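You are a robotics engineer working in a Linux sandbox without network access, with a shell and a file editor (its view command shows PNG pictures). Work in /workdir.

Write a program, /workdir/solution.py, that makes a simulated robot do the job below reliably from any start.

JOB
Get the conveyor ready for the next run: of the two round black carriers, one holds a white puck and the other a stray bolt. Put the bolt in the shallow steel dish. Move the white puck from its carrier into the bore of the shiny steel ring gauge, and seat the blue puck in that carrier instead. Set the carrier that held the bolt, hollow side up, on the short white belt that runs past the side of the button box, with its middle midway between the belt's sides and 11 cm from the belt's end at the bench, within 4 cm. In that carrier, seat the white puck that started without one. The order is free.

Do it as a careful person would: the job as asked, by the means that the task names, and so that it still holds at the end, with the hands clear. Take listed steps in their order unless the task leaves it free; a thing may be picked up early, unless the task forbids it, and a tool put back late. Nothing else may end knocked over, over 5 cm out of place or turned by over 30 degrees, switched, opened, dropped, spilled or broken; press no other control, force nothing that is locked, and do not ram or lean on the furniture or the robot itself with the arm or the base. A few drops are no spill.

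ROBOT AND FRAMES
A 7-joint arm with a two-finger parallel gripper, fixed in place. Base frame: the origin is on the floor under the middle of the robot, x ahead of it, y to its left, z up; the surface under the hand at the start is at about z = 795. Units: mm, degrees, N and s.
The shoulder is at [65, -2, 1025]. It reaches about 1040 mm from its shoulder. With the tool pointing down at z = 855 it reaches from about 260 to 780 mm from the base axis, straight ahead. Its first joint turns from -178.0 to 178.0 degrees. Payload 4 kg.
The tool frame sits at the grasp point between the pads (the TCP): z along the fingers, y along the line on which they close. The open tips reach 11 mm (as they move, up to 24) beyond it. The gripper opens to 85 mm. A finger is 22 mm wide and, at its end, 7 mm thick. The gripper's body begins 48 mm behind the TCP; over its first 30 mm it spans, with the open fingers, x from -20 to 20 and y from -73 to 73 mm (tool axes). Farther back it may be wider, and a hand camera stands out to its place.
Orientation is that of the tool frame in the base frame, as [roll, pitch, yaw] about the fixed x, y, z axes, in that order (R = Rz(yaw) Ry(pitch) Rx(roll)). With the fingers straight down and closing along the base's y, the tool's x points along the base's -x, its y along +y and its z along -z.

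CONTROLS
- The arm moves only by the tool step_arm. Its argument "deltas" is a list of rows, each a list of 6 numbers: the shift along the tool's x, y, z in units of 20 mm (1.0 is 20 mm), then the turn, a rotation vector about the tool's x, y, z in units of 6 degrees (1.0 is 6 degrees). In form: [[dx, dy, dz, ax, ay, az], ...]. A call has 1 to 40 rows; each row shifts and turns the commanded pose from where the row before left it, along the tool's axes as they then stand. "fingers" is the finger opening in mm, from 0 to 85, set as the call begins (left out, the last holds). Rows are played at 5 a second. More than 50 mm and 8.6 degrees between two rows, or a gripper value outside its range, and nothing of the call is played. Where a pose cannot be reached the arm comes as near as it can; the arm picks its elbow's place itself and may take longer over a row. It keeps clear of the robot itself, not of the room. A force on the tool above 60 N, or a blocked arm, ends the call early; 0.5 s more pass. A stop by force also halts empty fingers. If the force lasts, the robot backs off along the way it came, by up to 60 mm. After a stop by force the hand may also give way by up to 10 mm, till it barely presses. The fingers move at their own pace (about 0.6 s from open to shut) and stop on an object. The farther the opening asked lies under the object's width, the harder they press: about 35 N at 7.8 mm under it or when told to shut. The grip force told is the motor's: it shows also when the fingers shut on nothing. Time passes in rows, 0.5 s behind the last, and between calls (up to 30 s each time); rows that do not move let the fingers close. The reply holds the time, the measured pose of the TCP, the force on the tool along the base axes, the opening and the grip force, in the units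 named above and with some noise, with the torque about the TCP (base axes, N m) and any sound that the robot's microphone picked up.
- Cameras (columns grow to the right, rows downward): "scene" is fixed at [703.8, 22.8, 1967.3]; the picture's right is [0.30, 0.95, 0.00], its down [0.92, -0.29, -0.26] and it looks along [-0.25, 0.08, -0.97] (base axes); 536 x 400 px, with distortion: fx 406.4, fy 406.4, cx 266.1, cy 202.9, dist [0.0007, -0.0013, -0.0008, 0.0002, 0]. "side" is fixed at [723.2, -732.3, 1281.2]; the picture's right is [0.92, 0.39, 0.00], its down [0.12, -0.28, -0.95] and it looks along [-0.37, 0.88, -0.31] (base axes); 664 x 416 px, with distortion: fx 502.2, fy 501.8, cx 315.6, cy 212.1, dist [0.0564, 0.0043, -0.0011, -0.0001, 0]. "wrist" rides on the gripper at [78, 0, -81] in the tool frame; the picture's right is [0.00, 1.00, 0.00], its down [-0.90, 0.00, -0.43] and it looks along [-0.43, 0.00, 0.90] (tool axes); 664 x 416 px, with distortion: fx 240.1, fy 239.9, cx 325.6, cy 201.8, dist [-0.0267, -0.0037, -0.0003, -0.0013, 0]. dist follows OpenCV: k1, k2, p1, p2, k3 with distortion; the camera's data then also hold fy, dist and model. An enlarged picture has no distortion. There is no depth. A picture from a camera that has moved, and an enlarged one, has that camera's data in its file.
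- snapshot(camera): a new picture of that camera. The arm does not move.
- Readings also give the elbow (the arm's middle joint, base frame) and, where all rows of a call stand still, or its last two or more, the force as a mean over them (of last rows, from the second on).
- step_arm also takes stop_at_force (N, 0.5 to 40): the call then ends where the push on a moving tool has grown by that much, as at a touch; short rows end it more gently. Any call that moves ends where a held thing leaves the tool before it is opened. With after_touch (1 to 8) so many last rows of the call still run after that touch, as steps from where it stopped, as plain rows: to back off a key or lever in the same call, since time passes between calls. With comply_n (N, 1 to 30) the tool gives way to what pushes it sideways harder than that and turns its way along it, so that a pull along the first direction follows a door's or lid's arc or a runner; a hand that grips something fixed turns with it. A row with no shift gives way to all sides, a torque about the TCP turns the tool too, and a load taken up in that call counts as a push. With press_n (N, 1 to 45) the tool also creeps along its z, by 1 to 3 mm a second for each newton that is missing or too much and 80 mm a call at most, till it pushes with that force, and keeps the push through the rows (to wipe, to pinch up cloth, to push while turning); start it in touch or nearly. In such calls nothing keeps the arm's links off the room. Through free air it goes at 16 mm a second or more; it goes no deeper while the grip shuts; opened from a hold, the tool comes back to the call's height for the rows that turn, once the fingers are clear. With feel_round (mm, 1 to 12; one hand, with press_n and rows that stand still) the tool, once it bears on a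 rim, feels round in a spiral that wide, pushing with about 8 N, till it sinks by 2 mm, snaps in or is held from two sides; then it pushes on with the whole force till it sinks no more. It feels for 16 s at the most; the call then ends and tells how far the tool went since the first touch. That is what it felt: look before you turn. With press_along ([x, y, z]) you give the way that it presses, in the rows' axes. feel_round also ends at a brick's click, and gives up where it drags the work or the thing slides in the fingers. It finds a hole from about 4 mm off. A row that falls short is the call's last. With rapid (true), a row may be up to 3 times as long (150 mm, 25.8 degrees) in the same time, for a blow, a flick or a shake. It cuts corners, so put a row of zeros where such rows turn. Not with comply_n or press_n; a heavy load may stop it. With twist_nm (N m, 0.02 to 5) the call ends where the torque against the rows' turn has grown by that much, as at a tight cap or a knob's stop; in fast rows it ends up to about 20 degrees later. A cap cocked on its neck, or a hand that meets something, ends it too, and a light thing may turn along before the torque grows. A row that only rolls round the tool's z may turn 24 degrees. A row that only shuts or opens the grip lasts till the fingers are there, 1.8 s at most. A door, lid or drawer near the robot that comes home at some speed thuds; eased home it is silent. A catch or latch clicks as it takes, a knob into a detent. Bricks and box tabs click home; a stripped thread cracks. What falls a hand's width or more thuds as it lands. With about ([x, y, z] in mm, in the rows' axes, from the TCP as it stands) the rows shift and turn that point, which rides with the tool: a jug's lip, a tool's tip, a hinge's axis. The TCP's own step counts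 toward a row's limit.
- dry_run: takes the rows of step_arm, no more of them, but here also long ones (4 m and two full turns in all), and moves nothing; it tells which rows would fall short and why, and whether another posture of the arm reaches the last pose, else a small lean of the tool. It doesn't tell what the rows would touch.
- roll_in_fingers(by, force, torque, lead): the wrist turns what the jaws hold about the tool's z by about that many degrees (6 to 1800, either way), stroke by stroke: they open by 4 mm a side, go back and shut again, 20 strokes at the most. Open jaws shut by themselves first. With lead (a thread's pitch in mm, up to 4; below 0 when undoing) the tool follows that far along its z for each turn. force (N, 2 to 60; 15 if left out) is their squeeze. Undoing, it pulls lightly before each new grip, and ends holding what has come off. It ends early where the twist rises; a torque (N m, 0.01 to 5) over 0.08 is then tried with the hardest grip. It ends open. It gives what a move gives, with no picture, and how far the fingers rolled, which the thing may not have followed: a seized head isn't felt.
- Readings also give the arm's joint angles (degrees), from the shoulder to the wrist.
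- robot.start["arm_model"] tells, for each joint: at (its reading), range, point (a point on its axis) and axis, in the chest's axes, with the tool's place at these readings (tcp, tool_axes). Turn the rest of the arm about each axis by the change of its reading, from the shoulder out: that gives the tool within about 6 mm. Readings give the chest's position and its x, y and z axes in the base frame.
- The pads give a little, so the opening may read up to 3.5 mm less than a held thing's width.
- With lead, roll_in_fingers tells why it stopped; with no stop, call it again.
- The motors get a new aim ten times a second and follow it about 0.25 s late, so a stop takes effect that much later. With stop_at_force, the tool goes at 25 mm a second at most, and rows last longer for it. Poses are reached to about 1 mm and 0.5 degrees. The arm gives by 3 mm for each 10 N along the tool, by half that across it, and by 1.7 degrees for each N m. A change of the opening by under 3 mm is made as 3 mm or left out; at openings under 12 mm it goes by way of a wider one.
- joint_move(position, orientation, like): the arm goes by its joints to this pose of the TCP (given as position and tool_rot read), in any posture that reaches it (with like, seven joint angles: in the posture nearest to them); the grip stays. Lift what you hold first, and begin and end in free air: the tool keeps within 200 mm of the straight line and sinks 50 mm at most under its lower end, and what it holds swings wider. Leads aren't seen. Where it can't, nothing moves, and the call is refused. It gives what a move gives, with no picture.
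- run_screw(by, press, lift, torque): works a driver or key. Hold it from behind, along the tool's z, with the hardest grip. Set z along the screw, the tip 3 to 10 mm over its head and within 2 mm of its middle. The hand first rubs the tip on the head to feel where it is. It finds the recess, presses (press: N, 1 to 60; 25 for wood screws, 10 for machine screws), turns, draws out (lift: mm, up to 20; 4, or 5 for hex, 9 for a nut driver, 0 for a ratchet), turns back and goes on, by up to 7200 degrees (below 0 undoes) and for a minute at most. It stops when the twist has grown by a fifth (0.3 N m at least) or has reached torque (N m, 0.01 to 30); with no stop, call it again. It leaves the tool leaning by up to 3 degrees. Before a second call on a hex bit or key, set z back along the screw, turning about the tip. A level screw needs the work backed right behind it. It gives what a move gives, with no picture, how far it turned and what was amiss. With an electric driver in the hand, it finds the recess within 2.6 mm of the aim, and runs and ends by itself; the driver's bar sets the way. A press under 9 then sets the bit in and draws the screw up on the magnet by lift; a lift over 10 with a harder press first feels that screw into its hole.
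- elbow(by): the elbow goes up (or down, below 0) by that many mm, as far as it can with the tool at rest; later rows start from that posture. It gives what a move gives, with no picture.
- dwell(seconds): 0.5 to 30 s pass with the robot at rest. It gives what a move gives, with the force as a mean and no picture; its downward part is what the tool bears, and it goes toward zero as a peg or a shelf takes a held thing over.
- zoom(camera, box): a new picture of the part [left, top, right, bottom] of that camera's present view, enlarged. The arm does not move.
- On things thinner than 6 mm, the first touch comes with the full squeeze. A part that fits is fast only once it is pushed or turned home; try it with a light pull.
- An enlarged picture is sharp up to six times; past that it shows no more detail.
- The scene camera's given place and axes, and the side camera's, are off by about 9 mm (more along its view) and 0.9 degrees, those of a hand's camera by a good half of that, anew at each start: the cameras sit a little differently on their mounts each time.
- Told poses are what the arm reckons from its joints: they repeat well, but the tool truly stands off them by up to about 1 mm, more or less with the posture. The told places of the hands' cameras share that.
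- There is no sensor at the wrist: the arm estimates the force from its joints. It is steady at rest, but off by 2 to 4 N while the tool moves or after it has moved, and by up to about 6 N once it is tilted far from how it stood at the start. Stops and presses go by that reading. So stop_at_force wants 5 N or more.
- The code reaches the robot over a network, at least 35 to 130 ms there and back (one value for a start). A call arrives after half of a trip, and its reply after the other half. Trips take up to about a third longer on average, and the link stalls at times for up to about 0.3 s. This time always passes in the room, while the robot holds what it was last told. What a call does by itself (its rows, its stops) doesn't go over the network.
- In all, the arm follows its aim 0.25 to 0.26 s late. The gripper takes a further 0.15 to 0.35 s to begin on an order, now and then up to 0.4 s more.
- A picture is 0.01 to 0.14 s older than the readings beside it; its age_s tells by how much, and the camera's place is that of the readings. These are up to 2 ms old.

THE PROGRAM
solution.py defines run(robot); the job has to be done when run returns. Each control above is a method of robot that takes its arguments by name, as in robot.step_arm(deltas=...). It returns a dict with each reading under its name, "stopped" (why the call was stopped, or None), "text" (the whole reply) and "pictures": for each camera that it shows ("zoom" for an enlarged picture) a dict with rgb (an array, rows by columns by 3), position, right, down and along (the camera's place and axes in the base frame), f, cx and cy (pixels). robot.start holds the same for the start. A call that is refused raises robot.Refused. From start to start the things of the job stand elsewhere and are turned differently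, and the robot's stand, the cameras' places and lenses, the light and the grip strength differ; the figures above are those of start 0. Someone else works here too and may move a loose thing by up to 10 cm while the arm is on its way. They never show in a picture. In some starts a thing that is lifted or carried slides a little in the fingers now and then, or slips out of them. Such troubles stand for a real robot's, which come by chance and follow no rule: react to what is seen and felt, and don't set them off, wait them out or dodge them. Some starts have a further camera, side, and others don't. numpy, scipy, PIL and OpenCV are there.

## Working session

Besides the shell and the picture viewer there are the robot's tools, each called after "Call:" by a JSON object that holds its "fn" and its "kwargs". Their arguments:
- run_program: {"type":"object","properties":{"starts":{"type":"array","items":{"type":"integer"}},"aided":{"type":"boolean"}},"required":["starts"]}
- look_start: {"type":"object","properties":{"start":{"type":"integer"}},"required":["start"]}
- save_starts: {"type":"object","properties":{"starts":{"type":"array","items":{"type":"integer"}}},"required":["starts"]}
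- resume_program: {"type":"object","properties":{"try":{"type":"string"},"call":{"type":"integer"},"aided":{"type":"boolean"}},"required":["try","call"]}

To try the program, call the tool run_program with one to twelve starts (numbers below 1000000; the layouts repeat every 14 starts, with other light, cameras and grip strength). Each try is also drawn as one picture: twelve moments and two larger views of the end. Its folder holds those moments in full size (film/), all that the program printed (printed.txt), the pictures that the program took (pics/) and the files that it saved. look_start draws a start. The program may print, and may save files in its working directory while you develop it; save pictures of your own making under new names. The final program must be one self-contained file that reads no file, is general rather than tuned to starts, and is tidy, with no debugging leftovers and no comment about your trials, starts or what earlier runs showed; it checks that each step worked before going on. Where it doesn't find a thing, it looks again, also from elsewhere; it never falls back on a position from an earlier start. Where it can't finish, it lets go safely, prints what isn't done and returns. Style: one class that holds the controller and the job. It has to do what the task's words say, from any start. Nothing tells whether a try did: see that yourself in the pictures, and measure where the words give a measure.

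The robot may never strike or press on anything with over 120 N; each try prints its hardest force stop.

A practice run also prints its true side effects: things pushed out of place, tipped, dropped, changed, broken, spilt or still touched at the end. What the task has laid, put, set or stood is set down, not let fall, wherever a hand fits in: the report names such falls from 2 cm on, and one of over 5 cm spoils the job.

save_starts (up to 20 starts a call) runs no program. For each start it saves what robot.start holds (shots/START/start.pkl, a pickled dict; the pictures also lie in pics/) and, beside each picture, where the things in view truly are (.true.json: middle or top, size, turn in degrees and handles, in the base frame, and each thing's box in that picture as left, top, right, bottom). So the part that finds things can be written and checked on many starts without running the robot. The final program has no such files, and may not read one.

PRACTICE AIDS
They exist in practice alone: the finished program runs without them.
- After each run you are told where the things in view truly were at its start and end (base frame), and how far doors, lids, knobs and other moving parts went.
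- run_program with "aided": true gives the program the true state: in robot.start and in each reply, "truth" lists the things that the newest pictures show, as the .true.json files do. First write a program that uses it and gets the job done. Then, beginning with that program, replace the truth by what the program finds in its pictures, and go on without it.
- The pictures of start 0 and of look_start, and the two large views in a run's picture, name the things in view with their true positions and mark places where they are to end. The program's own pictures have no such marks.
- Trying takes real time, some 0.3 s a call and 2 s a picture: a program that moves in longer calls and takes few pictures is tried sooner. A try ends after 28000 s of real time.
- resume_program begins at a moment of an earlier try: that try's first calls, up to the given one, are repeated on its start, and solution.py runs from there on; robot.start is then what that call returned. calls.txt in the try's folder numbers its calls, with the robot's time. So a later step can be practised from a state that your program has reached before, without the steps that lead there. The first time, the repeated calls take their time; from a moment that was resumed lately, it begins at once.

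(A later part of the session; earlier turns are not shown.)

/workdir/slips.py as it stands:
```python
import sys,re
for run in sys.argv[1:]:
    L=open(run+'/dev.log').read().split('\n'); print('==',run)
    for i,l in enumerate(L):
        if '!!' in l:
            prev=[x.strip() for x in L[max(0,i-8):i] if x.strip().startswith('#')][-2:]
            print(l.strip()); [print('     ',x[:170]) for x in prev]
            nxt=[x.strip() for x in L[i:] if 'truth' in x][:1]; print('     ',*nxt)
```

Call:
{"fn": "run_program", "kwargs": {"starts": [3,17,18,19,21,22,23,24,25,26], "aided": true}}

```text
start 3: the program ran to its end; ended at 271 s after 179 calls; force stops 0; side effects: none; picture: runs/016_start3/film.png
truly, at the start (base frame, mm): bolt middle [463.0, 90.0, 812.0], turned -90.0 degrees; scrap dish top [421.0, 515.0, 799.0], turned -35.0 degrees; puck middle [796.0, 364.0, 963.0], turned -90.0 degrees; ring gauge bore top [312.0, 222.0, 795.0], turned -172.0 degrees; puck middle [356.0, 102.0, 804.0], turned -90.0 degrees; carrier top [796.0, 364.0, 953.0], turned -90.0 degrees; puck carrier middle [463.0, 90.0, 801.0], turned -90.0 degrees; cross belt start top [800.0, 160.0, 945.0], turned -90.0 degrees; puck middle [532.0, 263.0, 804.0], turned 75.0 degrees; carrier top [463.0, 90.0, 803.0], turned -90.0 degrees; ring gauge middle [312.0, 222.0, 802.0], turned -172.0 degrees; plain steel dish middle [421.0, 515.0, 811.0], turned -35.0 degrees
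truly, at the end (base frame, mm): bolt middle [424.0, 519.0, 808.0], turned -121.0 degrees; scrap dish top [421.0, 515.0, 799.0], turned -35.0 degrees; puck middle [312.0, 222.0, 804.0], turned -150.0 degrees; ring gauge bore top [312.0, 222.0, 795.0], turned -172.0 degrees; puck middle [795.0, 364.0, 963.0], turned -9.0 degrees; carrier top [796.0, 364.0, 953.0], turned -90.0 degrees; puck carrier middle [794.0, 164.0, 951.0], turned -8.0 degrees; cross belt start top [800.0, 160.0, 945.0], turned -90.0 degrees; puck middle [794.0, 162.0, 962.0], turned 15.0 degrees; carrier top [794.0, 164.0, 953.0], turned -8.0 degrees; ring gauge middle [312.0, 222.0, 802.0], turned -172.0 degrees
truly, parts that move: start button slides from 0 (shut) to 4 (open) mm: -0 at the start, -0 to -0 on the way, -0 at the end; stop button slides from 0 (shut) to 4 (open) mm: -0 at the start, -0 to -0 on the way, -0 at the end; direction switch turns from -30 (shut) to 30 (open) degrees: -30 at the start, -30 to -30 on the way, -30 at the end; reset button slides from 0 (shut) to 4 (open) mm: -0 at the start, -0 to -0 on the way, -0 at the end; jog button slides from 0 (shut) to 4 (open) mm: -0 at the start, -0 to -0 on the way, -0 at the end; camera hold switch turns from -30 (shut) to 30 (open) degrees: -30 at the start, -30 to -30 on the way, -30 at the end
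The conveyor is ready.

start 17: the program ran to its end; ended at 299 s after 198 calls; force stops 0; side effects: none; picture: runs/016_start17/film.png
truly, at the start (base frame, mm): bolt middle [463.0, 90.0, 812.0], turned -90.0 degrees; scrap dish top [421.0, 515.0, 799.0], turned -35.0 degrees; puck middle [796.0, 364.0, 963.0], turned -90.0 degrees; ring gauge bore top [312.0, 222.0, 795.0], turned -172.0 degrees; puck middle [356.0, 102.0, 804.0], turned -90.0 degrees; carrier top [796.0, 364.0, 953.0], turned -90.0 degrees; puck carrier middle [463.0, 90.0, 801.0], turned -90.0 degrees; cross belt start top [800.0, 160.0, 945.0], turned -90.0 degrees; puck middle [532.0, 263.0, 804.0], turned 75.0 degrees; carrier top [463.0, 90.0, 803.0], turned -90.0 degrees; ring gauge middle [312.0, 222.0, 802.0], turned -172.0 degrees; plain steel dish middle [421.0, 515.0, 811.0], turned -35.0 degrees
truly, at the end (base frame, mm): bolt middle [424.0, 520.0, 808.0], turned -121.0 degrees; scrap dish top [421.0, 515.0, 799.0], turned -35.0 degrees; puck middle [312.0, 222.0, 804.0], turned -150.0 degrees; ring gauge bore top [312.0, 222.0, 795.0], turned -172.0 degrees; puck middle [796.0, 365.0, 963.0], turned -10.0 degrees; carrier top [796.0, 364.0, 953.0], turned -90.0 degrees; puck carrier middle [793.0, 165.0, 951.0], turned 5.0 degrees; cross belt start top [800.0, 160.0, 945.0], turned -90.0 degrees; puck middle [792.0, 165.0, 962.0], turned 25.0 degrees; carrier top [793.0, 165.0, 953.0], turned 5.0 degrees; ring gauge middle [312.0, 222.0, 802.0], turned -172.0 degrees
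truly, parts that move: start button slides from 0 (shut) to 4 (open) mm: -0 at the start, -0 to -0 on the way, -0 at the end; stop button slides from 0 (shut) to 4 (open) mm: -0 at the start, -0 to -0 on the way, -0 at the end; direction switch turns from -30 (shut) to 30 (open) degrees: -30 at the start, -30 to -30 on the way, -30 at the end; reset button slides from 0 (shut) to 4 (open) mm: -0 at the start, -0 to -0 on the way, -0 at the end; jog button slides from 0 (shut) to 4 (open) mm: -0 at the start, -0 to -0 on the way, -0 at the end; camera hold switch turns from -30 (shut) to 30 (open) degrees: -30 at the start, -30 to -30 on the way, -30 at the end
Trouble: the bolt carrier slipped out of the fingers.
The conveyor is ready.

start 18: the program ran to its end; ended at 1006 s after 644 calls; force stops 40, the hardest at 67 N; side effects: puck was dropped, not set down; picture: runs/016_start18/film.png
truly, at the start (base frame, mm): bolt middle [391.0, 90.0, 812.0], turned -90.0 degrees; scrap dish top [449.0, 530.0, 799.0], turned 58.0 degrees; puck middle [746.0, 364.0, 963.0], turned -90.0 degrees; ring gauge bore top [390.0, 266.0, 795.0], turned 55.0 degrees; puck middle [213.0, 127.0, 804.0], turned 46.0 degrees; carrier top [746.0, 364.0, 953.0], turned -90.0 degrees; puck carrier middle [391.0, 90.0, 801.0], turned -90.0 degrees; cross belt start top [750.0, 160.0, 945.0], turned -90.0 degrees; puck middle [545.0, 98.0, 804.0], turned 4.0 degrees; carrier top [391.0, 90.0, 803.0], turned -90.0 degrees; ring gauge middle [390.0, 266.0, 802.0], turned 55.0 degrees
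truly, at the end (base frame, mm): bolt middle [450.0, 535.0, 808.0], turned -121.0 degrees; scrap dish top [449.0, 530.0, 799.0], turned 58.0 degrees; puck middle [635.0, 379.0, 804.0], turned -13.0 degrees; ring gauge bore top [390.0, 266.0, 795.0], turned 55.0 degrees; puck middle [745.0, 363.0, 963.0], turned 146.0 degrees; carrier top [746.0, 364.0, 953.0], turned -90.0 degrees; puck carrier middle [737.0, 165.0, 951.0], turned 33.0 degrees; cross belt start top [750.0, 160.0, 945.0], turned -90.0 degrees; puck middle [737.0, 164.0, 962.0], turned -43.0 degrees; carrier top [737.0, 165.0, 953.0], turned 33.0 degrees; ring gauge middle [390.0, 266.0, 802.0], turned 55.0 degrees
truly, parts that move: start button slides from 0 (shut) to 4 (open) mm: -0 at the start, -0 to -0 on the way, -0 at the end; stop button slides from 0 (shut) to 4 (open) mm: -0 at the start, -0 to -0 on the way, -0 at the end; direction switch turns from -30 (shut) to 30 (open) degrees: -30 at the start, -30 to -30 on the way, -30 at the end; reset button slides from 0 (shut) to 4 (open) mm: -0 at the start, -0 to -0 on the way, -0 at the end; jog button slides from 0 (shut) to 4 (open) mm: -0 at the start, -0 to -0 on the way, -0 at the end; camera hold switch turns from -30 (shut) to 30 (open) degrees: -30 at the start, -30 to -30 on the way, -30 at the end
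sured one).
Trouble: the arm did not get there (stopped in row 6: the force on the tool passed its limit at 66 N (the readings are from after the stop); the commanded pose is now the measured one).
Trouble: the arm did not get there (stopped in row 6: the force on the tool passed its limit at 67 N (the readings are from after the stop); the commanded pose is now the measured one).
Trouble: the arm did not get there (stopped in row 6: the force on the tool passed its limit at 66 N (the readings are from after the stop); the commanded pose is now the measured one).
Trouble: the arm did not get there (stopped in row 6: the force on the tool passed its limit at 66 N (the readings are from after the stop); the commanded pose is now the measured one).
Trouble: the arm did not get there (stopped in row 6: the force on the tool passed its limit at 66 N (the readings are from after the stop); the commanded pose is now the measured one).
Trouble: the arm did not get there (stopped in row 6: the force on the tool passed its limit at 67 N (the readings are from after the stop); the commanded pose is now the measured one).
Trouble: the arm did not get there (stopped in row 6: the force on the tool passed its limit at 66 N (the readings are from after the stop); the commanded pose is now the measured one).
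Trouble: the arm did not get there (stopped in row 6: the force on the tool passed its limit at 65 N (the readings are from after the stop); the commanded pose is now the measured one).
Trouble: the arm did not get there (stopped in row 6: the force on the tool passed its limit at 66 N (the readings are from after the stop); the commanded pose is now the measured one).
Trouble: the arm did not get there (stopped in row 6: the force on the tool passed its limit at 66 N (the readings are from after the stop); the commanded pose is now the measured one).
Trouble: the arm did not get there (stopped in row 6: the force on the tool passed its limit at 66 N (the readings are from after the stop); the commanded pose is now the measured one).
Trouble: the arm did not get there (stopped in row 6: the force on the tool passed its limit at 65 N (the readings are from after the stop); the commanded pose is now the measured one).
Trouble: the arm did not get there (stopped in row 6: the force on the tool passed its limit at 66 N (the readings are from after the stop); the commanded pose is now the measured one).
Not done: the carried white puck is not in its place, the ring gauge.

start 19: the program ran to its end; ended at 334 s after 204 calls; force stops 0; side effects: none; picture: runs/016_start19/film.png
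truly, at the start (base frame, mm): bolt middle [387.0, 40.0, 812.0], turned -90.0 degrees; scrap dish top [327.0, 428.0, 799.0], turned -86.0 degrees; puck middle [746.0, 314.0, 963.0], turned -90.0 degrees; ring gauge bore top [239.0, 70.0, 795.0], turned 59.0 degrees; puck middle [406.0, -82.0, 804.0], turned -98.0 degrees; carrier top [746.0, 314.0, 953.0], turned -90.0 degrees; puck carrier middle [387.0, 40.0, 801.0], turned -90.0 degrees; cross belt start top [750.0, 110.0, 945.0], turned -90.0 degrees; puck middle [503.0, 148.0, 804.0], turned -77.0 degrees; carrier top [387.0, 40.0, 803.0], turned -90.0 degrees; ring gauge middle [239.0, 70.0, 802.0], turned 59.0 degrees; start button middle [639.0, -155.0, 874.0], slid to -0.0 (shut 0.0, open 4.0)
truly, at the end (base frame, mm): bolt middle [329.0, 433.0, 808.0], turned -121.0 degrees; scrap dish top [327.0, 428.0, 799.0], turned -86.0 degrees; puck middle [239.0, 73.0, 804.0], turned 37.0 degrees; ring gauge bore top [239.0, 73.0, 795.0], turned 59.0 degrees; puck middle [746.0, 314.0, 963.0], turned -108.0 degrees; carrier top [746.0, 314.0, 953.0], turned -90.0 degrees; puck carrier middle [738.0, 116.0, 951.0], turned -40.0 degrees; cross belt start top [750.0, 110.0, 945.0], turned -90.0 degrees; puck middle [739.0, 116.0, 962.0], turned -127.0 degrees; carrier top [738.0, 116.0, 953.0], turned -40.0 degrees; ring gauge middle [239.0, 73.0, 802.0], turned 59.0 degrees; plain steel dish middle [327.0, 428.0, 811.0], turned -86.0 degrees
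truly, parts that move: start button slides from 0 (shut) to 4 (open) mm: -0 at the start, -0 to -0 on the way, -0 at the end; stop button slides from 0 (shut) to 4 (open) mm: -0 at the start, -0 to -0 on the way, -0 at the end; direction switch turns from -30 (shut) to 30 (open) degrees: -30 at the start, -30 to -30 on the way, -30 at the end; reset button slides from 0 (shut) to 4 (open) mm: -0 at the start, -0 to -0 on the way, -0 at the end; jog button slides from 0 (shut) to 4 (open) mm: -0 at the start, -0 to -0 on the way, -0 at the end; camera hold switch turns from -30 (shut) to 30 (open) degrees: -30 at the start, -30 to -30 on the way, -30 at the end
Trouble: the carried white puck slipped out of the fingers.
The conveyor is ready.

start 21: the program ran to its end; ended at 339 s after 244 calls; force stops 0; side effects: scrap dish was pushed out of place; picture: runs/016_start21/film.png
truly, at the start (base frame, mm): bolt middle [473.0, 90.0, 812.0], turned -90.0 degrees; scrap dish top [528.0, 560.0, 799.0], turned -166.0 degrees; puck middle [796.0, 364.0, 963.0], turned -90.0 degrees; ring gauge bore top [273.0, 225.0, 795.0], turned -119.0 degrees; puck middle [327.0, 24.0, 804.0], turned -63.0 degrees; carrier top [796.0, 364.0, 953.0], turned -90.0 degrees; puck carrier middle [473.0, 90.0, 801.0], turned -90.0 degrees; cross belt start top [800.0, 160.0, 945.0], turned -90.0 degrees; puck middle [426.0, 228.0, 804.0], turned -89.0 degrees; carrier top [473.0, 90.0, 803.0], turned -90.0 degrees; ring gauge middle [273.0, 225.0, 802.0], turned -119.0 degrees
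truly, at the end (base frame, mm): bolt middle [505.0, 651.0, 808.0], turned -119.0 degrees; scrap dish top [501.0, 634.0, 799.0], turned -167.0 degrees; puck middle [273.0, 225.0, 805.0], turned -115.0 degrees; ring gauge bore top [273.0, 225.0, 795.0], turned -119.0 degrees; puck middle [796.0, 365.0, 963.0], turned 47.0 degrees; carrier top [796.0, 364.0, 953.0], turned -90.0 degrees; puck carrier middle [791.0, 165.0, 951.0], turned 5.0 degrees; cross belt start top [800.0, 160.0, 945.0], turned -90.0 degrees; puck middle [790.0, 165.0, 962.0], turned -149.0 degrees; carrier top [791.0, 165.0, 953.0], turned 5.0 degrees; ring gauge middle [273.0, 225.0, 802.0], turned -119.0 degrees
truly, parts that move: start button slides from 0 (shut) to 4 (open) mm: -0 at the start, -0 to -0 on the way, -0 at the end; stop button slides from 0 (shut) to 4 (open) mm: -0 at the start, -0 to -0 on the way, -0 at the end; direction switch turns from -30 (shut) to 30 (open) degrees: -30 at the start, -30 to -30 on the way, -30 at the end; reset button slides from 0 (shut) to 4 (open) mm: -0 at the start, -0 to -0 on the way, -0 at the end; jog button slides from 0 (shut) to 4 (open) mm: -0 at the start, -0 to -0 on the way, -0 at the end; camera hold switch turns from -30 (shut) to 30 (open) degrees: -30 at the start, -30 to -30 on the way, -30 at the end
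Trouble: the carried white puck slipped out of the fingers.
Trouble: the carried white puck slipped out of the fingers.
Trouble: the carried white puck slipped out of the fingers.
The conveyor is ready.

start 22: the program ran to its end; ended at 303 s after 191 calls; force stops 0; side effects: none; picture: runs/016_start22/film.png
truly, at the start (base frame, mm): bolt middle [452.0, 40.0, 812.0], turned -90.0 degrees; scrap dish top [303.0, 465.0, 799.0], turned 21.0 degrees; puck middle [796.0, 314.0, 963.0], turned -90.0 degrees; ring gauge bore top [315.0, 214.0, 795.0], turned -110.0 degrees; puck middle [333.0, 81.0, 804.0], turned 96.0 degrees; carrier top [796.0, 314.0, 953.0], turned -90.0 degrees; puck carrier middle [452.0, 40.0, 801.0], turned -90.0 degrees; cross belt start top [800.0, 110.0, 945.0], turned -90.0 degrees; puck middle [541.0, 404.0, 804.0], turned 154.0 degrees; carrier top [452.0, 40.0, 803.0], turned -90.0 degrees; ring gauge middle [315.0, 214.0, 802.0], turned -110.0 degrees; plain steel dish middle [303.0, 465.0, 811.0], turned 21.0 degrees
truly, at the end (base frame, mm): bolt middle [306.0, 470.0, 808.0], turned -121.0 degrees; scrap dish top [303.0, 465.0, 799.0], turned 21.0 degrees; puck middle [317.0, 215.0, 804.0], turned -140.0 degrees; ring gauge bore top [317.0, 215.0, 795.0], turned -113.0 degrees; puck middle [796.0, 313.0, 963.0], turned -179.0 degrees; carrier top [796.0, 314.0, 953.0], turned -90.0 degrees; puck carrier middle [792.0, 114.0, 951.0], turned 10.0 degrees; cross belt start top [800.0, 110.0, 945.0], turned -90.0 degrees; puck middle [792.0, 114.0, 962.0], turned 94.0 degrees; carrier top [792.0, 114.0, 953.0], turned 10.0 degrees; ring gauge middle [317.0, 215.0, 802.0], turned -113.0 degrees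; plain steel dish middle [303.0, 465.0, 811.0], turned 21.0 degrees
truly, parts that move: start button slides from 0 (shut) to 4 (open) mm: -0 at the start, -0 to -0 on the way, -0 at the end; stop button slides from 0 (shut) to 4 (open) mm: -0 at the start, -0 to -0 on the way, -0 at the end; direction switch turns from -30 (shut) to 30 (open) degrees: -30 at the start, -30 to -30 on the way, -30 at the end; reset button slides from 0 (shut) to 4 (open) mm: -0 at the start, -0 to -0 on the way, -0 at the end; jog button slides from 0 (shut) to 4 (open) mm: -0 at the start, -0 to -0 on the way, -0 at the end; camera hold switch turns from -30 (shut) to 30 (open) degrees: -30 at the start, -30 to -30 on the way, -30 at the end
The conveyor is ready.

start 23: the program ran to its end; ended at 435 s after 266 calls; force stops 0; side effects: none; picture: runs/016_start23/film.png
truly, at the start (base frame, mm): bolt middle [385.0, -10.0, 812.0], turned -90.0 degrees; scrap dish top [379.0, 363.0, 799.0], turned 127.0 degrees; puck middle [746.0, 264.0, 963.0], turned -90.0 degrees; ring gauge bore top [219.0, 166.0, 795.0], turned 71.0 degrees; puck middle [237.0, -191.0, 804.0], turned 75.0 degrees; carrier top [746.0, 264.0, 953.0], turned -90.0 degrees; puck carrier middle [385.0, -10.0, 801.0], turned -90.0 degrees; cross belt start top [750.0, 60.0, 945.0], turned -90.0 degrees; puck middle [527.0, 160.0, 804.0], turned 46.0 degrees; carrier top [385.0, -10.0, 803.0], turned -90.0 degrees; start button middle [639.0, -205.0, 874.0], slid to -0.0 (shut 0.0, open 4.0); stop button middle [639.0, -267.0, 874.0], slid to -0.0 (shut 0.0, open 4.0); reset button middle [639.0, -329.0, 874.0], slid to -0.0 (shut 0.0, open 4.0); jog button middle [639.0, -391.0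, 874.0], slid to -0.0 (shut 0.0, open 4.0); direction switch middle [740.0, -220.0, 881.0], turned to -30.0 degrees (shut -30.0, open 30.0); camera hold switch middle [740.0, -315.0, 881.0], turned to -30.0 degrees (shut -30.0, open 30.0)
truly, at the end (base frame, mm): bolt middle [382.0, 367.0, 808.0], turned -131.0 degrees; scrap dish top [379.0, 363.0, 799.0], turned 127.0 degrees; puck middle [219.0, 166.0, 804.0], turned 1.0 degrees; ring gauge bore top [219.0, 166.0, 795.0], turned 71.0 degrees; puck middle [745.0, 263.0, 963.0], turned -143.0 degrees; carrier top [746.0, 264.0, 953.0], turned -90.0 degrees; puck carrier middle [740.0, 62.0, 951.0], turned -37.0 degrees; cross belt start top [750.0, 60.0, 945.0], turned -90.0 degrees; puck middle [740.0, 62.0, 962.0], turned -4.0 degrees; carrier top [740.0, 62.0, 953.0], turned -37.0 degrees; ring gauge middle [219.0, 166.0, 802.0], turned 71.0 degrees; plain steel dish middle [379.0, 363.0, 811.0], turned 127.0 degrees
truly, parts that move: start button slides from 0 (shut) to 4 (open) mm: -0 at the start, -0 to -0 on the way, -0 at the end; stop button slides from 0 (shut) to 4 (open) mm: -0 at the start, -0 to -0 on the way, -0 at the end; reset button slides from 0 (shut) to 4 (open) mm: -0 at the start, -0 to -0 on the way, -0 at the end; jog button slides from 0 (shut) to 4 (open) mm: -0 at the start, -0 to -0 on the way, -0 at the end; direction switch turns from -30 (shut) to 30 (open) degrees: -30 at the start, -30 to -30 on the way, -30 at the end; camera hold switch turns from -30 (shut) to 30 (open) degrees: -30 at the start, -30 to -30 on the way, -30 at the end; read button slides from 0 (shut) to 4 (open) mm: -0 at the start, -0 to -0 on the way, -0 at the end
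Trouble: the carried white puck slipped out of the fingers.
Trouble: the carried white puck slipped out of the fingers.
Trouble: the carried white puck slipped out of the fingers.
Trouble: the carried white puck lay aslant and has to be taken anew.
The conveyor is ready.

start 24: the program ran to its end; ended at 399 s after 241 calls; force stops 0; side effects: none; picture: runs/016_start24/film.png
truly, at the start (base frame, mm): bolt middle [450.0, 90.0, 812.0], turned -90.0 degrees; scrap dish top [349.0, 568.0, 799.0], turned 95.0 degrees; puck middle [746.0, 364.0, 963.0], turned -90.0 degrees; ring gauge bore top [393.0, 387.0, 795.0], turned 95.0 degrees; puck middle [320.0, -148.0, 804.0], turned 31.0 degrees; carrier top [746.0, 364.0, 953.0], turned -90.0 degrees; puck carrier middle [450.0, 90.0, 801.0], turned -90.0 degrees; cross belt start top [750.0, 160.0, 945.0], turned -90.0 degrees; puck middle [529.0, 417.0, 804.0], turned -119.0 degrees; carrier top [450.0, 90.0, 803.0], turned -90.0 degrees
truly, at the end (base frame, mm): bolt middle [350.0, 573.0, 808.0], turned -112.0 degrees; scrap dish top [349.0, 568.0, 799.0], turned 95.0 degrees; puck middle [395.0, 386.0, 804.0], turned 18.0 degrees; ring gauge bore top [395.0, 385.0, 795.0], turned 94.0 degrees; puck middle [746.0, 364.0, 963.0], turned 171.0 degrees; carrier top [746.0, 364.0, 953.0], turned -90.0 degrees; puck carrier middle [740.0, 167.0, 951.0], turned 71.0 degrees; cross belt start top [750.0, 160.0, 945.0], turned -90.0 degrees; puck middle [740.0, 167.0, 962.0], turned -166.0 degrees; carrier top [740.0, 167.0, 953.0], turned 71.0 degrees; ring gauge middle [395.0, 385.0, 802.0], turned 94.0 degrees
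truly, parts that move: start button slides from 0 (shut) to 4 (open) mm: -0 at the start, -0 to -0 on the way, -0 at the end; stop button slides from 0 (shut) to 4 (open) mm: -0 at the start, -0 to -0 on the way, -0 at the end; direction switch turns from -30 (shut) to 30 (open) degrees: -30 at the start, -30 to -30 on the way, -30 at the end; reset button slides from 0 (shut) to 4 (open) mm: -0 at the start, -0 to -0 on the way, -0 at the end; jog button slides from 0 (shut) to 4 (open) mm: -0 at the start, -0 to -0 on the way, -0 at the end; camera hold switch turns from -30 (shut) to 30 (open) degrees: -30 at the start, -30 to -30 on the way, -30 at the end; read button slides from 0 (shut) to 4 (open) mm: -0 at the start, -0 to -0 on the way, -0 at the end; zero button slides from 0 (shut) to 4 (open) mm: -0 at the start, -0 to -0 on the way, -0 at the end
Trouble: the bolt carrier slipped out of the fingers.
Trouble: the bolt carrier slipped out of the fingers.
Trouble: the bolt carrier slipped out of the fingers.
Trouble: the carried white puck slipped out of the fingers.
The conveyor is ready.

start 25: the program ran to its end; ended at 285 s after 177 calls; force stops 0; side effects: none; picture: runs/016_start25/film.png
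truly, at the start (base frame, mm): bolt middle [406.0, 40.0, 812.0], turned -90.0 degrees; scrap dish top [461.0, 504.0, 799.0], turned -42.0 degrees; puck middle [746.0, 314.0, 963.0], turned -90.0 degrees; ring gauge bore top [221.0, 249.0, 795.0], turned 121.0 degrees; puck middle [396.0, -92.0, 804.0], turned -133.0 degrees; carrier top [746.0, 314.0, 953.0], turned -90.0 degrees; puck carrier middle [406.0, 40.0, 801.0], turned -90.0 degrees; cross belt start top [750.0, 110.0, 945.0], turned -90.0 degrees; puck middle [518.0, 217.0, 804.0], turned -111.0 degrees; carrier top [406.0, 40.0, 803.0], turned -90.0 degrees; ring gauge middle [221.0, 249.0, 802.0], turned 121.0 degrees
truly, at the end (base frame, mm): bolt middle [465.0, 508.0, 808.0], turned -132.0 degrees; scrap dish top [461.0, 504.0, 799.0], turned -42.0 degrees; puck middle [222.0, 250.0, 804.0], turned -129.0 degrees; ring gauge bore top [222.0, 250.0, 795.0], turned 120.0 degrees; puck middle [746.0, 314.0, 963.0], turned -43.0 degrees; carrier top [746.0, 314.0, 953.0], turned -90.0 degrees; puck carrier middle [738.0, 114.0, 951.0], turned 29.0 degrees; cross belt start top [750.0, 110.0, 945.0], turned -90.0 degrees; puck middle [738.0, 114.0, 962.0], turned -161.0 degrees; carrier top [738.0, 114.0, 953.0], turned 29.0 degrees; ring gauge middle [222.0, 250.0, 802.0], turned 120.0 degrees
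truly, parts that move: start button slides from 0 (shut) to 4 (open) mm: -0 at the start, -0 to -0 on the way, -0 at the end; stop button slides from 0 (shut) to 4 (open) mm: -0 at the start, -0 to -0 on the way, -0 at the end; direction switch turns from -30 (shut) to 30 (open) degrees: -30 at the start, -30 to -30 on the way, -30 at the end; reset button slides from 0 (shut) to 4 (open) mm: -0 at the start, -0 to -0 on the way, -0 at the end; jog button slides from 0 (shut) to 4 (open) mm: -0 at the start, -0 to -0 on the way, -0 at the end; camera hold switch turns from -30 (shut) to 30 (open) degrees: -30 at the start, -30 to -30 on the way, -30 at the end
Trouble: the bolt carrier slipped out of the fingers.
The conveyor is ready.

start 26: the program ran to its end; ended at 268 s after 168 calls; force stops 0; side effects: none; picture: runs/016_start26/film.png
truly, at the start (base frame, mm): bolt middle [386.0, 40.0, 812.0], turned -90.0 degrees; scrap dish top [349.0, 537.0, 799.0], turned 156.0 degrees; puck middle [746.0, 314.0, 963.0], turned -90.0 degrees; ring gauge bore top [252.0, 205.0, 795.0], turned 100.0 degrees; puck middle [340.0, -87.0, 804.0], turned 60.0 degrees; carrier top [746.0, 314.0, 953.0], turned -90.0 degrees; puck carrier middle [386.0, 40.0, 801.0], turned -90.0 degrees; cross belt start top [750.0, 110.0, 945.0], turned -90.0 degrees; puck middle [538.0, 234.0, 804.0], turned -151.0 degrees; carrier top [386.0, 40.0, 803.0], turned -90.0 degrees; ring gauge middle [252.0, 205.0, 802.0], turned 100.0 degrees
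truly, at the end (base frame, mm): bolt middle [351.0, 542.0, 808.0], turned -121.0 degrees; scrap dish top [349.0, 537.0, 799.0], turned 155.0 degrees; puck middle [252.0, 205.0, 804.0], turned -139.0 degrees; ring gauge bore top [252.0, 205.0, 795.0], turned 99.0 degrees; puck middle [746.0, 315.0, 963.0], turned -180.0 degrees; carrier top [746.0, 315.0, 953.0], turned -90.0 degrees; puck carrier middle [745.0, 116.0, 951.0], turned 49.0 degrees; cross belt start top [750.0, 110.0, 945.0], turned -90.0 degrees; puck middle [745.0, 117.0, 962.0], turned 159.0 degrees; carrier top [745.0, 116.0, 953.0], turned 49.0 degrees; ring gauge middle [252.0, 205.0, 802.0], turned 99.0 degrees
truly, parts that move: start button slides from 0 (shut) to 4 (open) mm: -0 at the start, -0 to -0 on the way, -0 at the end; stop button slides from 0 (shut) to 4 (open) mm: -0 at the start, -0 to -0 on the way, -0 at the end; direction switch turns from -30 (shut) to 30 (open) degrees: -30 at the start, -30 to -30 on the way, -30 at the end; reset button slides from 0 (shut) to 4 (open) mm: -0 at the start, -0 to -0 on the way, -0 at the end; jog button slides from 0 (shut) to 4 (open) mm: -0 at the start, -0 to -0 on the way, -0 at the end; camera hold switch turns from -30 (shut) to 30 (open) degrees: -30 at the start, -30 to -30 on the way, -30 at the end
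The conveyor is ready.
```

```bash
cd /workdir; python3 slips.py runs/016_start18 | head -24 | cut -c1-200; python3 slips.py runs/016_start21 runs/016_start23 runs/016_start19 runs/016_start17 runs/016_start24 runs/016_start25| cut -c1-200; grep -n "dish:" runs/016_start21/dev.log | awk '{for(i=1;i<=NF;i++) if($i ~ /^dish:/ && $i!=p){print $1,$i; p=$i}}'
```

```text
== runs/016_start18
!! Mishap('the bolt carrier slipped out of the fingers')
      #69 step_arm {'fingers': 0.0} t 124.8 [405.5, 132.0, 827.3] [-180.0, -0.1, -20.0] F [0.9, -0.2, 2.3] w 11.8 31.1
      #70 step_arm  t 126.1 [405.3, 132.0, 857.4] [-180.0, -0.1, -20.0] F [1.4, -1.3, -0.8] w 0.0 23.1 stopped in row 3: the held thing left the tool; the commanded pose is now
      truth bolt:450,535,808/0 dish:449,530,799/ puck:746,364,963/0 puck:213,127,804/0 carrier:391,90,801/0 puck:545,98,804/0 gauge:390,266,802/0
!! Mishap('the loose white puck slipped out of the fingers')
      #108 joint_move  t 192.8 [543.9, 139.1, 866.1] [-180.0, -31.0, 29.1] F [2.4, -0.7, 0.8] w 36.1 2.8 the held thing left the tool; the commanded pose is now the measured on
      #109 dwell {'seconds': 0.5} t 193.8 [544.0, 139.9, 866.2] [-179.4, -31.2, 28.9] F [1.9, -0.7, -0.1] w 0.0 24.8
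      truth bolt:450,535,808/0 dish:449,530,799/ puck:746,364,963/0 puck:213,127,804/0 carrier:737,165,951/0 puck:544,131,804/0 gauge:390,266,802/0 carrier:746,364,952/0
!! Mishap('the carried white puck slipped out of the fingers')
      #147 step_arm  t 246.5 [745.8, 365.0, 1008.2] [179.9, -30.2, 30.1] F [2.2, 1.6, 0.1] w 48.3 3.6 stopped in row 3: the held thing left the tool; the commanded pose is now 
      #148 dwell {'seconds': 0.5} t 247.6 [745.8, 365.0, 1008.2] [179.9, -30.2, 30.1] F [2.1, 1.5, 0.1] w 0.0 24.2
      truth bolt:450,535,808/0 dish:449,530,799/ puck:746,365,963/0 puck:213,127,804/0 carrier:737,165,951/0 puck:737,164,962/0 carrier:746,364,952/0
!! Mishap('the carried white puck slipped out of the fingers')
      #165 step_arm  t 267.5 [578.5, 365.5, 1008.2] [179.9, -30.0, 30.0] F [0.4, 0.4, -0.1] w 9.9 2.7 stopped in row 8: the held thing left the tool; the commanded pose is now 
      #166 dwell {'seconds': 0.5} t 268.6 [578.8, 365.5, 1007.7] [179.9, -30.0, 30.0] F [0.9, 0.4, -0.1] w 0.0 22.6
      truth bolt:450,535,808/0 dish:449,530,799/ puck:635,379,804/180 puck:213,127,804/0 carrier:737,165,951/0 puck:737,164,962/0 carrier:746,364,952/0 gauge:390,266,802/0
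!! Mishap('the arm did not get there (stopped in row 6: the force on the tool passed its limit at 63 N (the readings are from after the stop); the commanded pose is now the measured one)')
      #198 joint_move  t 317.1 [608.3, 391.4, 1004.2] [-180.0, -30.0, -50.0] F [2.8, -0.9, 0.7] w 85.1 0.0
      #199 step_arm  t 319.1 [630.3, 408.8, 937.6] [-170.8, -29.5, -54.2] F [-7.6, -7.0, 5.1] w 81.7 0.0 stopped in row 6: the force on the tool passed its limit at 63 N (the r
      truth bolt:450,535,808/0 dish:449,530,799/ puck:635,379,804/180 puck:213,127,804/0 carrier:737,165,951/0 puck:737,164,962/0 carrier:746,364,952/0 gauge:390,266,802/0
!! Mishap('the arm did not get there (stopped in row 6: the force on the tool passed its limit at 64 N (the readings are from after the stop); the commanded pose is now the measured one)')
      #208 joint_move  t 333.6 [608.1, 394.3, 1004.5] [179.8, -30.1, -49.7] F [3.1, 0.3, 1.1] w 85.1 0.0
      #209 step_arm  t 335.6 [627.8, 407.9, 937.8] [-170.6, -29.6, -54.3] F [-5.9, -6.0, 7.2] w 82.1 0.0 stopped in row 6: the force on the tool passed its limit at 64 N (the r
== runs/016_start21
!! Mishap('the carried white puck slipped out of the fingers')
      #125 step_arm  t 195.0 [698.1, 364.8, 1011.3] [-179.8, -32.2, 29.8] F [-0.1, 1.1, 0.8] w 2.8 2.6 stopped in row 5: the held thing left the tool; the commanded pose is now
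      #126 dwell {'seconds': 0.5} t 196.0 [698.0, 364.8, 1011.1] [-179.8, -32.1, 29.8] F [0.6, 0.4, 0.4] w 0.0 30.4
      truth bolt:505,651,808/0 dish:501,634,799/ puck:756,370,968/0 puck:327,24,804/0 carrier:791,165,951/0 puck:790,165,962/0 carrier:796,364,952/0
!! Mishap('the carried white puck slipped out of the fingers')
      #140 step_arm  t 210.9 [756.3, 370.8, 1012.5] [-179.8, -30.0, -10.2] F [0.0, -0.4, 0.5] w 24.5 1.7 stopped in row 3: the held thing left the tool; the commanded pose is n
      #141 dwell {'seconds': 0.5} t 211.9 [756.3, 370.8, 1012.7] [-179.7, -30.0, -10.3] F [0.3, -0.4, 0.5] w 0.0 30.9
      truth bolt:505,651,808/0 dish:501,634,799/ puck:755,373,968/0 puck:327,24,804/0 carrier:791,165,951/0 puck:790,165,962/0 carrier:796,364,952/0
!! Mishap('the carried white puck slipped out of the fingers')
      #160 joint_move  t 239.4 [456.1, 385.6, 865.0] [-179.4, -30.1, -13.4] F [0.2, -1.1, 1.0] w 43.5 3.2 the held thing left the tool; the commanded pose is now the measured o
      #161 dwell {'seconds': 0.5} t 240.4 [458.3, 383.6, 863.9] [-179.5, -30.0, -13.5] F [0.4, -1.0, 1.5] w 0.0 30.8
      truth bolt:505,651,808/0 dish:501,634,799/ puck:511,385,804/0 puck:327,24,804/0 carrier:791,165,951/0 puck:790,165,962/0 gauge:273,225,802/0 carrier:796,364,952/0
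== runs/016_start23
!! Mishap('the carried white puck slipped out of the fingers')
      #123 joint_move  t 219.8 [345.5, 114.8, 940.1] [179.7, -30.1, 106.9] F [-1.2, -0.9, -2.0] w 48.1 2.9 the held thing left the tool; the commanded pose is now the measured 
      #124 dwell {'seconds': 0.5} t 220.9 [345.9, 114.9, 940.4] [179.6, -30.1, 107.0] F [-1.2, -0.3, -2.0] w 0.0 30.6
      truth bolt:382,367,808/0 dish:379,363,799/ puck:354,114,804/0 puck:237,-191,804/0 carrier:740,62,951/0 puck:740,62,962/0 gauge:219,166,802/0
!! Mishap('the carried white puck slipped out of the fingers')
      #140 joint_move  t 250.3 [205.7, 216.3, 859.4] [-179.1, -30.2, -50.8] F [0.3, 1.7, 0.2] w 25.1 0.1 the held thing left the tool; the commanded pose is now the measured on
      #141 dwell {'seconds': 0.5} t 251.4 [205.8, 216.2, 859.3] [-179.1, -30.2, -50.8] F [0.9, 1.3, 1.6] w 0.0 34.1
      truth bolt:382,367,808/0 dish:379,363,799/ puck:226,216,818/0 puck:237,-191,804/0 carrier:740,62,951/0 puck:740,62,962/0 gauge:219,166,802/0
!! Mishap('the carried white puck slipped out of the fingers')
      #155 step_arm  t 277.3 [227.1, 215.0, 863.0] [180.0, -30.0, -30.1] F [0.0, 0.3, -0.1] w 75.9 0.1
      #156 dwell {'seconds': 0.5} t 278.5 [227.1, 215.2, 863.1] [180.0, -30.0, -30.1] F [0.1, 0.4, -0.2] w 0.0 19.7
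      truth bolt:382,367,808/0 dish:379,363,799/ puck:233,257,812/12 puck:237,-191,804/0 carrier:740,62,951/0 puck:740,62,962/0 gauge:219,166,802/0
!! Mishap('the carried white puck lay aslant and has to be taken anew')
      #177 step_arm {'fingers': 85.0} t 316.1 [382.7, 175.1, 818.2] [-174.9, -19.6, -40.0] F [0.9, 1.1, 0.1] w 85.3 0.1
      #178 step_arm  t 317.3 [382.4, 174.6, 848.8] [-174.8, -19.6, -40.0] F [1.2, 0.9, -0.9] w 85.3 0.0
      truth bolt:382,367,808/0 dish:379,363,799/ puck:380,180,804/0 puck:237,-191,804/0 carrier:740,62,951/0 puck:740,62,962/0 gauge:219,166,802/0 carrier:746,264,952/0
== runs/016_start19
!! Mishap('the carried white puck slipped out of the fingers')
      #122 joint_move  t 207.2 [390.8, 25.7, 923.6] [179.8, -30.4, 87.7] F [-0.7, 1.0, -3.4] w 31.5 2.5 the held thing left the tool; the commanded pose is now the measured one
      #123 dwell {'seconds': 0.5} t 208.3 [391.2, 25.2, 922.6] [179.8, -30.4, 87.7] F [0.0, 0.4, -3.1] w 0.0 16.8
      truth bolt:329,433,808/0 dish:327,428,799/ puck:402,29,804/0 puck:406,-82,804/0 carrier:738,116,951/0 puck:739,116,962/0 gauge:239,70,802/0
== runs/016_start17
!! Mishap('the bolt carrier slipped out of the fingers')
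      #68 step_arm {'fingers': 0.0} t 119.0 [456.0, 132.2, 827.4] [180.0, -0.1, 10.0] F [1.0, 0.2, 2.0] w 11.2 23.1
      #69 step_arm  t 120.2 [456.1, 131.8, 857.3] [180.0, -0.2, 10.0] F [0.0, -1.1, -2.2] w 0.0 18.7 stopped in row 3: the held thing left the tool; the commanded pose is now t
      truth bolt:424,520,808/0 dish:421,515,799/ puck:796,364,963/0 puck:356,102,804/0 carrier:464,89,801/0 puck:532,263,804/0 gauge:312,222,802/0
== runs/016_start24
!! Mishap('the bolt carrier slipped out of the fingers')
      #67 step_arm  t 122.7 [435.3, 132.9, 856.8] [179.9, -0.1, 20.1] F [0.7, 0.3, -1.0] w 11.3 26.6
      #68 step_arm  t 123.7 [435.8, 132.6, 884.2] [179.8, -0.2, 20.1] F [-0.6, -0.2, -0.3] w 0.0 22.1 stopped in row 2: the held thing left the tool; the commanded pose is now 
      truth bolt:350,573,808/0 dish:349,568,799/ puck:746,364,963/0 puck:320,-148,804/0 carrier:450,90,801/0 puck:529,417,804/0 gauge:393,387,802/0 carrier:746,364,952/0
!! Mishap('the bolt carrier slipped out of the fingers')
      #86 joint_move  t 158.2 [487.1, 157.9, 875.0] [179.9, -0.3, 103.9] F [-0.2, -0.4, 0.7] w 11.3 26.9
      #87 step_arm  t 159.6 [487.1, 157.4, 979.9] [179.7, -0.2, 103.9] F [-0.6, 1.1, 1.0] w 0.0 19.1 stopped in row 5: the held thing left the tool; the commanded pose is now t
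      truth bolt:350,573,808/0 dish:349,568,799/ puck:746,364,963/0 puck:320,-148,804/0 carrier:529,167,801/0 puck:529,417,804/0 gauge:393,387,802/0 carrier:746,364,952/0
!! Mishap('the bolt carrier slipped out of the fingers')
      #102 step_arm {'fingers': 0.0} t 186.6 [501.3, 202.1, 826.6] [180.0, 0.0, 40.2] F [0.4, 0.7, 2.5] w 11.5 26.9
      #103 step_arm  t 187.9 [501.1, 202.1, 856.2] [180.0, 0.0, 40.1] F [-0.3, -1.0, -1.2] w 0.0 22.1 stopped in row 3: the held thing left the tool; the commanded pose is now 
      truth bolt:350,573,808/0 dish:349,568,799/ puck:746,364,963/0 puck:320,-148,804/0 carrier:528,168,801/0 puck:529,417,804/0 gauge:393,387,802/0 carrier:746,364,952/0
!! Mishap('the carried white puck slipped out of the fingers')
      #171 step_arm  t 292.3 [568.5, 366.7, 1007.3] [180.0, -30.3, 30.1] F [1.5, 0.1, -0.3] w 65.3 0.1 stopped in row 8: the held thing left the tool; the commanded pose is now
      #172 dwell {'seconds': 0.5} t 293.4 [568.4, 366.6, 1007.1] [-180.0, -30.2, 30.0] F [0.7, 0.2, -0.8] w 0.0 21.4
      truth bolt:350,573,808/0 dish:349,568,799/ puck:403,405,818/0 puck:320,-148,804/0 carrier:740,167,951/0 puck:740,167,962/0 carrier:746,364,952/0 gauge:392,387,802/0
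== runs/016_start25
!! Mishap('the bolt carrier slipped out of the fingers')
      #72 step_arm  t 137.8 [485.2, 106.7, 1005.5] [-179.5, -0.1, 99.4] F [-2.2, 0.4, -2.6] w 11.6 35.3
      #73 step_arm  t 140.4 [695.4, 106.9, 1005.2] [-179.6, -0.1, 99.4] F [-1.2, 2.2, -2.5] w 0.0 28.2 stopped in row 9: the held thing left the tool; the commanded pose is now
      truth bolt:465,508,808/0 dish:461,504,799/ puck:746,314,963/0 puck:396,-92,804/0 carrier:738,114,951/0 puck:518,217,804/0 carrier:746,314,952/0
3: dish:528,560,799/
101: dish:501,630,799/
107: dish:501,634,799/Traceback (most recent call last):
  File "/workdir/slips.py", line 7, in <module>
    print(l.strip()); [print('     ',x[:170]) for x in prev]
                       ~~~~~^^^^^^^^^^^^^^^^^
BrokenPipeError: [Errno 32] Broken pipe
```

View /workdir/runs/016_start18/film.png

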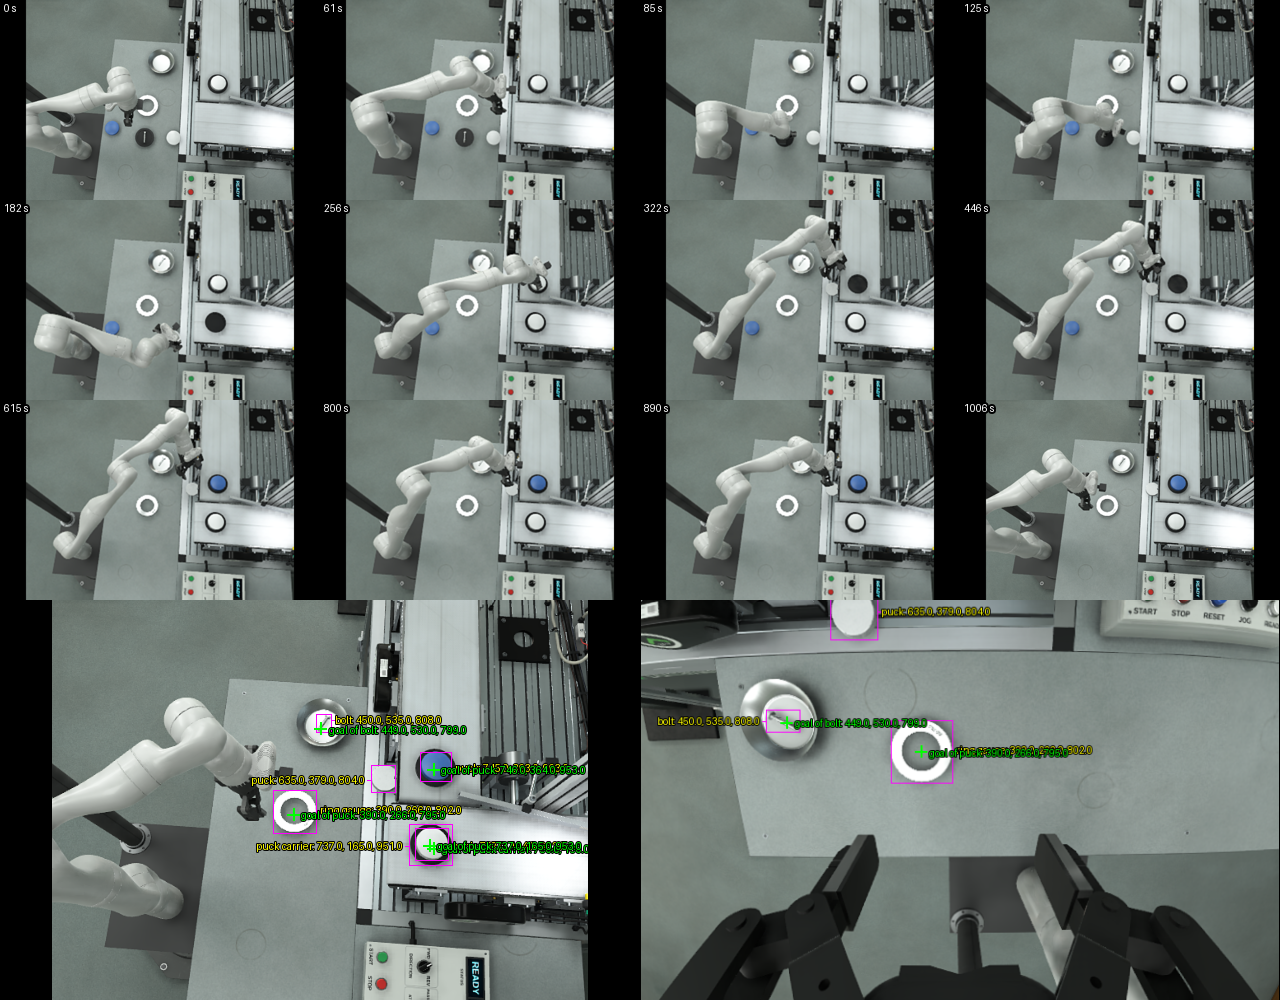

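```bash
cd /workdir && sed -n 88,130p runs/016_start21/dev.log | cut -c1-210; cat runs/016_start21/calls.txt | sed -n 44,54p
```

```text
    #41 step_arm  t 80.3 [473.5, 86.0, 851.7] [-179.9, -0.1, 93.1] F [0.0, -0.1, 2.0] w 23.5 0.0  
    #42 step_arm {'stop_at_force': 8} t 81.7 [474.1, 86.3, 833.9] [-179.9, -0.1, 93.1] F [0.0, 0.0, 1.4] w 23.5 0.0  
    #43 step_arm {'stop_at_force': 6} t 83.9 [474.3, 86.5, 826.7] [-179.9, -0.1, 93.1] F [-0.1, 0.6, 2.1] w 23.5 0.1 stopped in row 8: the force on the tool changed by as much as was asked; the commanded pos 
    #44 step_arm  t 84.6 [474.3, 86.4, 827.8] [180.0, -0.1, 93.1] F [-0.4, 0.5, 0.6] w 23.5 0.0  
    > grip (bolt, 6, 21) call 44
      #45 step_arm {'fingers': 0.0} t 85.9 [474.4, 86.4, 827.8] [180.0, -0.1, 93.1] F [-0.3, 0.4, 0.6] w 9.5 38.1  
      #46 step_arm  t 87.1 [474.1, 86.2, 858.7] [180.0, -0.1, 93.1] F [-0.6, -0.4, -2.3] w 9.5 38.3  
            in hand [ 3.82 -0.89 16.71] tilt 0
      held {shape=bolt at=[-0.42 -0.42 24.46] up=[ 0.  0. -1.]}
  > inspect (dish, ., 9.50) call 46
    #47 joint_move  t 91.9 [515.3, 542.0, 883.7] [179.9, -3.4, 50.2] F [0.4, -0.4, -0.4] w 9.5 38.3  
          in hand [ 3.54  0.98 42.99] tilt 70
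    #48 zoom -> pic[20]
       truth bolt:521,546,841/70 dish:501,630,799/ puck:796,364,963/0 puck:327,24,804/0 carrier:473,90,801/0 puck:426,228,804/0 carrier:796,364,952/0 gauge:273,225,802/0
    fit_outline ({shape=dish at=[532. 562. 795.]}, 10.00, 1) -> {shape=dish at=[543.6  570.33 793.08] up=[-0. -0.  1.] support=0.17}
    > search (dish) call 48
      #49 joint_move  t 93.9 [502.3, 526.9, 1021.9] [179.8, -20.0, 50.3] F [0.6, 2.0, -0.8] w 9.5 37.2  
            in hand [ 3.45  1.25 43.72] tilt 56
      #50 snapshot -> pic[21]
         truth bolt:515,540,983/56 dish:501,634,799/ puck:796,364,963/0 puck:327,24,804/0 carrier:473,90,801/0 puck:426,228,804/0 carrier:796,364,952/0 gauge:273,225,802/0
      sighting (170) -> [502. 636. 795.]
    #51 joint_move  t 96.0 [487.7, 610.8, 883.3] [178.8, -10.2, 60.1] F [0.3, 0.0, -0.7] w 9.5 37.5  
          in hand [ 3.94  0.83 43.72] tilt 64
    #52 zoom -> pic[22]
       truth bolt:495,620,841/64 dish:501,634,799/ puck:796,364,963/0 puck:327,24,804/0 carrier:473,90,801/0 puck:426,228,804/0 carrier:796,364,952/0 gauge:273,225,802/0
    fit_outline ({shape=dish at=[502. 636. 795.] up=[0. 0. 1.]}, 10.00, 1) -> {shape=dish at=[500.62 634.79 794.77] up=[-0.  0.  1.] support=0.77}
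    = 60
  > set_down ([500.62 634.79 798.77], 60) call 52
    #53 joint_move  t 97.3 [493.1, 623.0, 884.0] [179.3, -9.9, 60.0] F [-0.2, -1.0, 0.1] w 9.5 37.8  
          in hand [ 3.86  0.95 43.32] tilt 64
    #54 step_arm  t 98.3 [498.8, 631.1, 858.2] [179.3, -10.1, 60.0] F [-0.7, -0.5, 4.2] w 9.5 37.5  
          in hand [11.73  0.93 36.84] tilt 46
    #55 step_arm {'stop_at_force': 8} t 99.8 [499.3, 632.0, 837.2] [179.3, -10.3, 60.0] F [-0.5, -0.1, 3.6] w 9.5 38.0  
          in hand [16.94  0.81 26.67] tilt 30
    #56 step_arm {'stop_at_force': 6} t 102.2 [499.0, 631.5, 827.0] [179.2, -10.6, 59.9] F [-0.5, -1.9, 8.1] w 9.5 37.2  
          in hand [17.49  1.3  21.61] tilt 28
    #57 step_arm  t 102.9 [498.3, 631.3, 827.5] [179.3, -10.1, 60.0] F [0.6, -0.1, 2.6] w 9.5 37.8  
          in hand [16.75  1.52 21.8 ] tilt 28
    > release () call 57
      #58 step_arm {'fingers': 23.5} t 104.4 [498.3, 631.2, 827.3] [179.3, -10.1, 60.0] F [0.1, -0.3, 1.1] w 23.2 0.0  
      #59 step_arm  t 105.6 [498.8, 631.3, 857.0] [179.3, -10.1, 60.0] F [-0.6, 1.3, 0.1] w 23.2 0.0  
> bolt_in_dish () call 59
  #60 step_arm {'fingers': 85.0} t 107.3 [498.5, 630.4, 857.0] [179.3, -10.1, 60.0] F [-0.8, 1.7, 1.2] w 85.2 0.1  
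44 84.6 s step_arm
45 85.9 s step_arm
46 87.1 s step_arm
47 91.9 s joint_move
48 91.9 s zoom
49 93.9 s joint_move
50 94.0 s snapshot
51 96.0 s joint_move
52 96.1 s zoom
53 97.3 s joint_move
54 98.3 s step_arm
```

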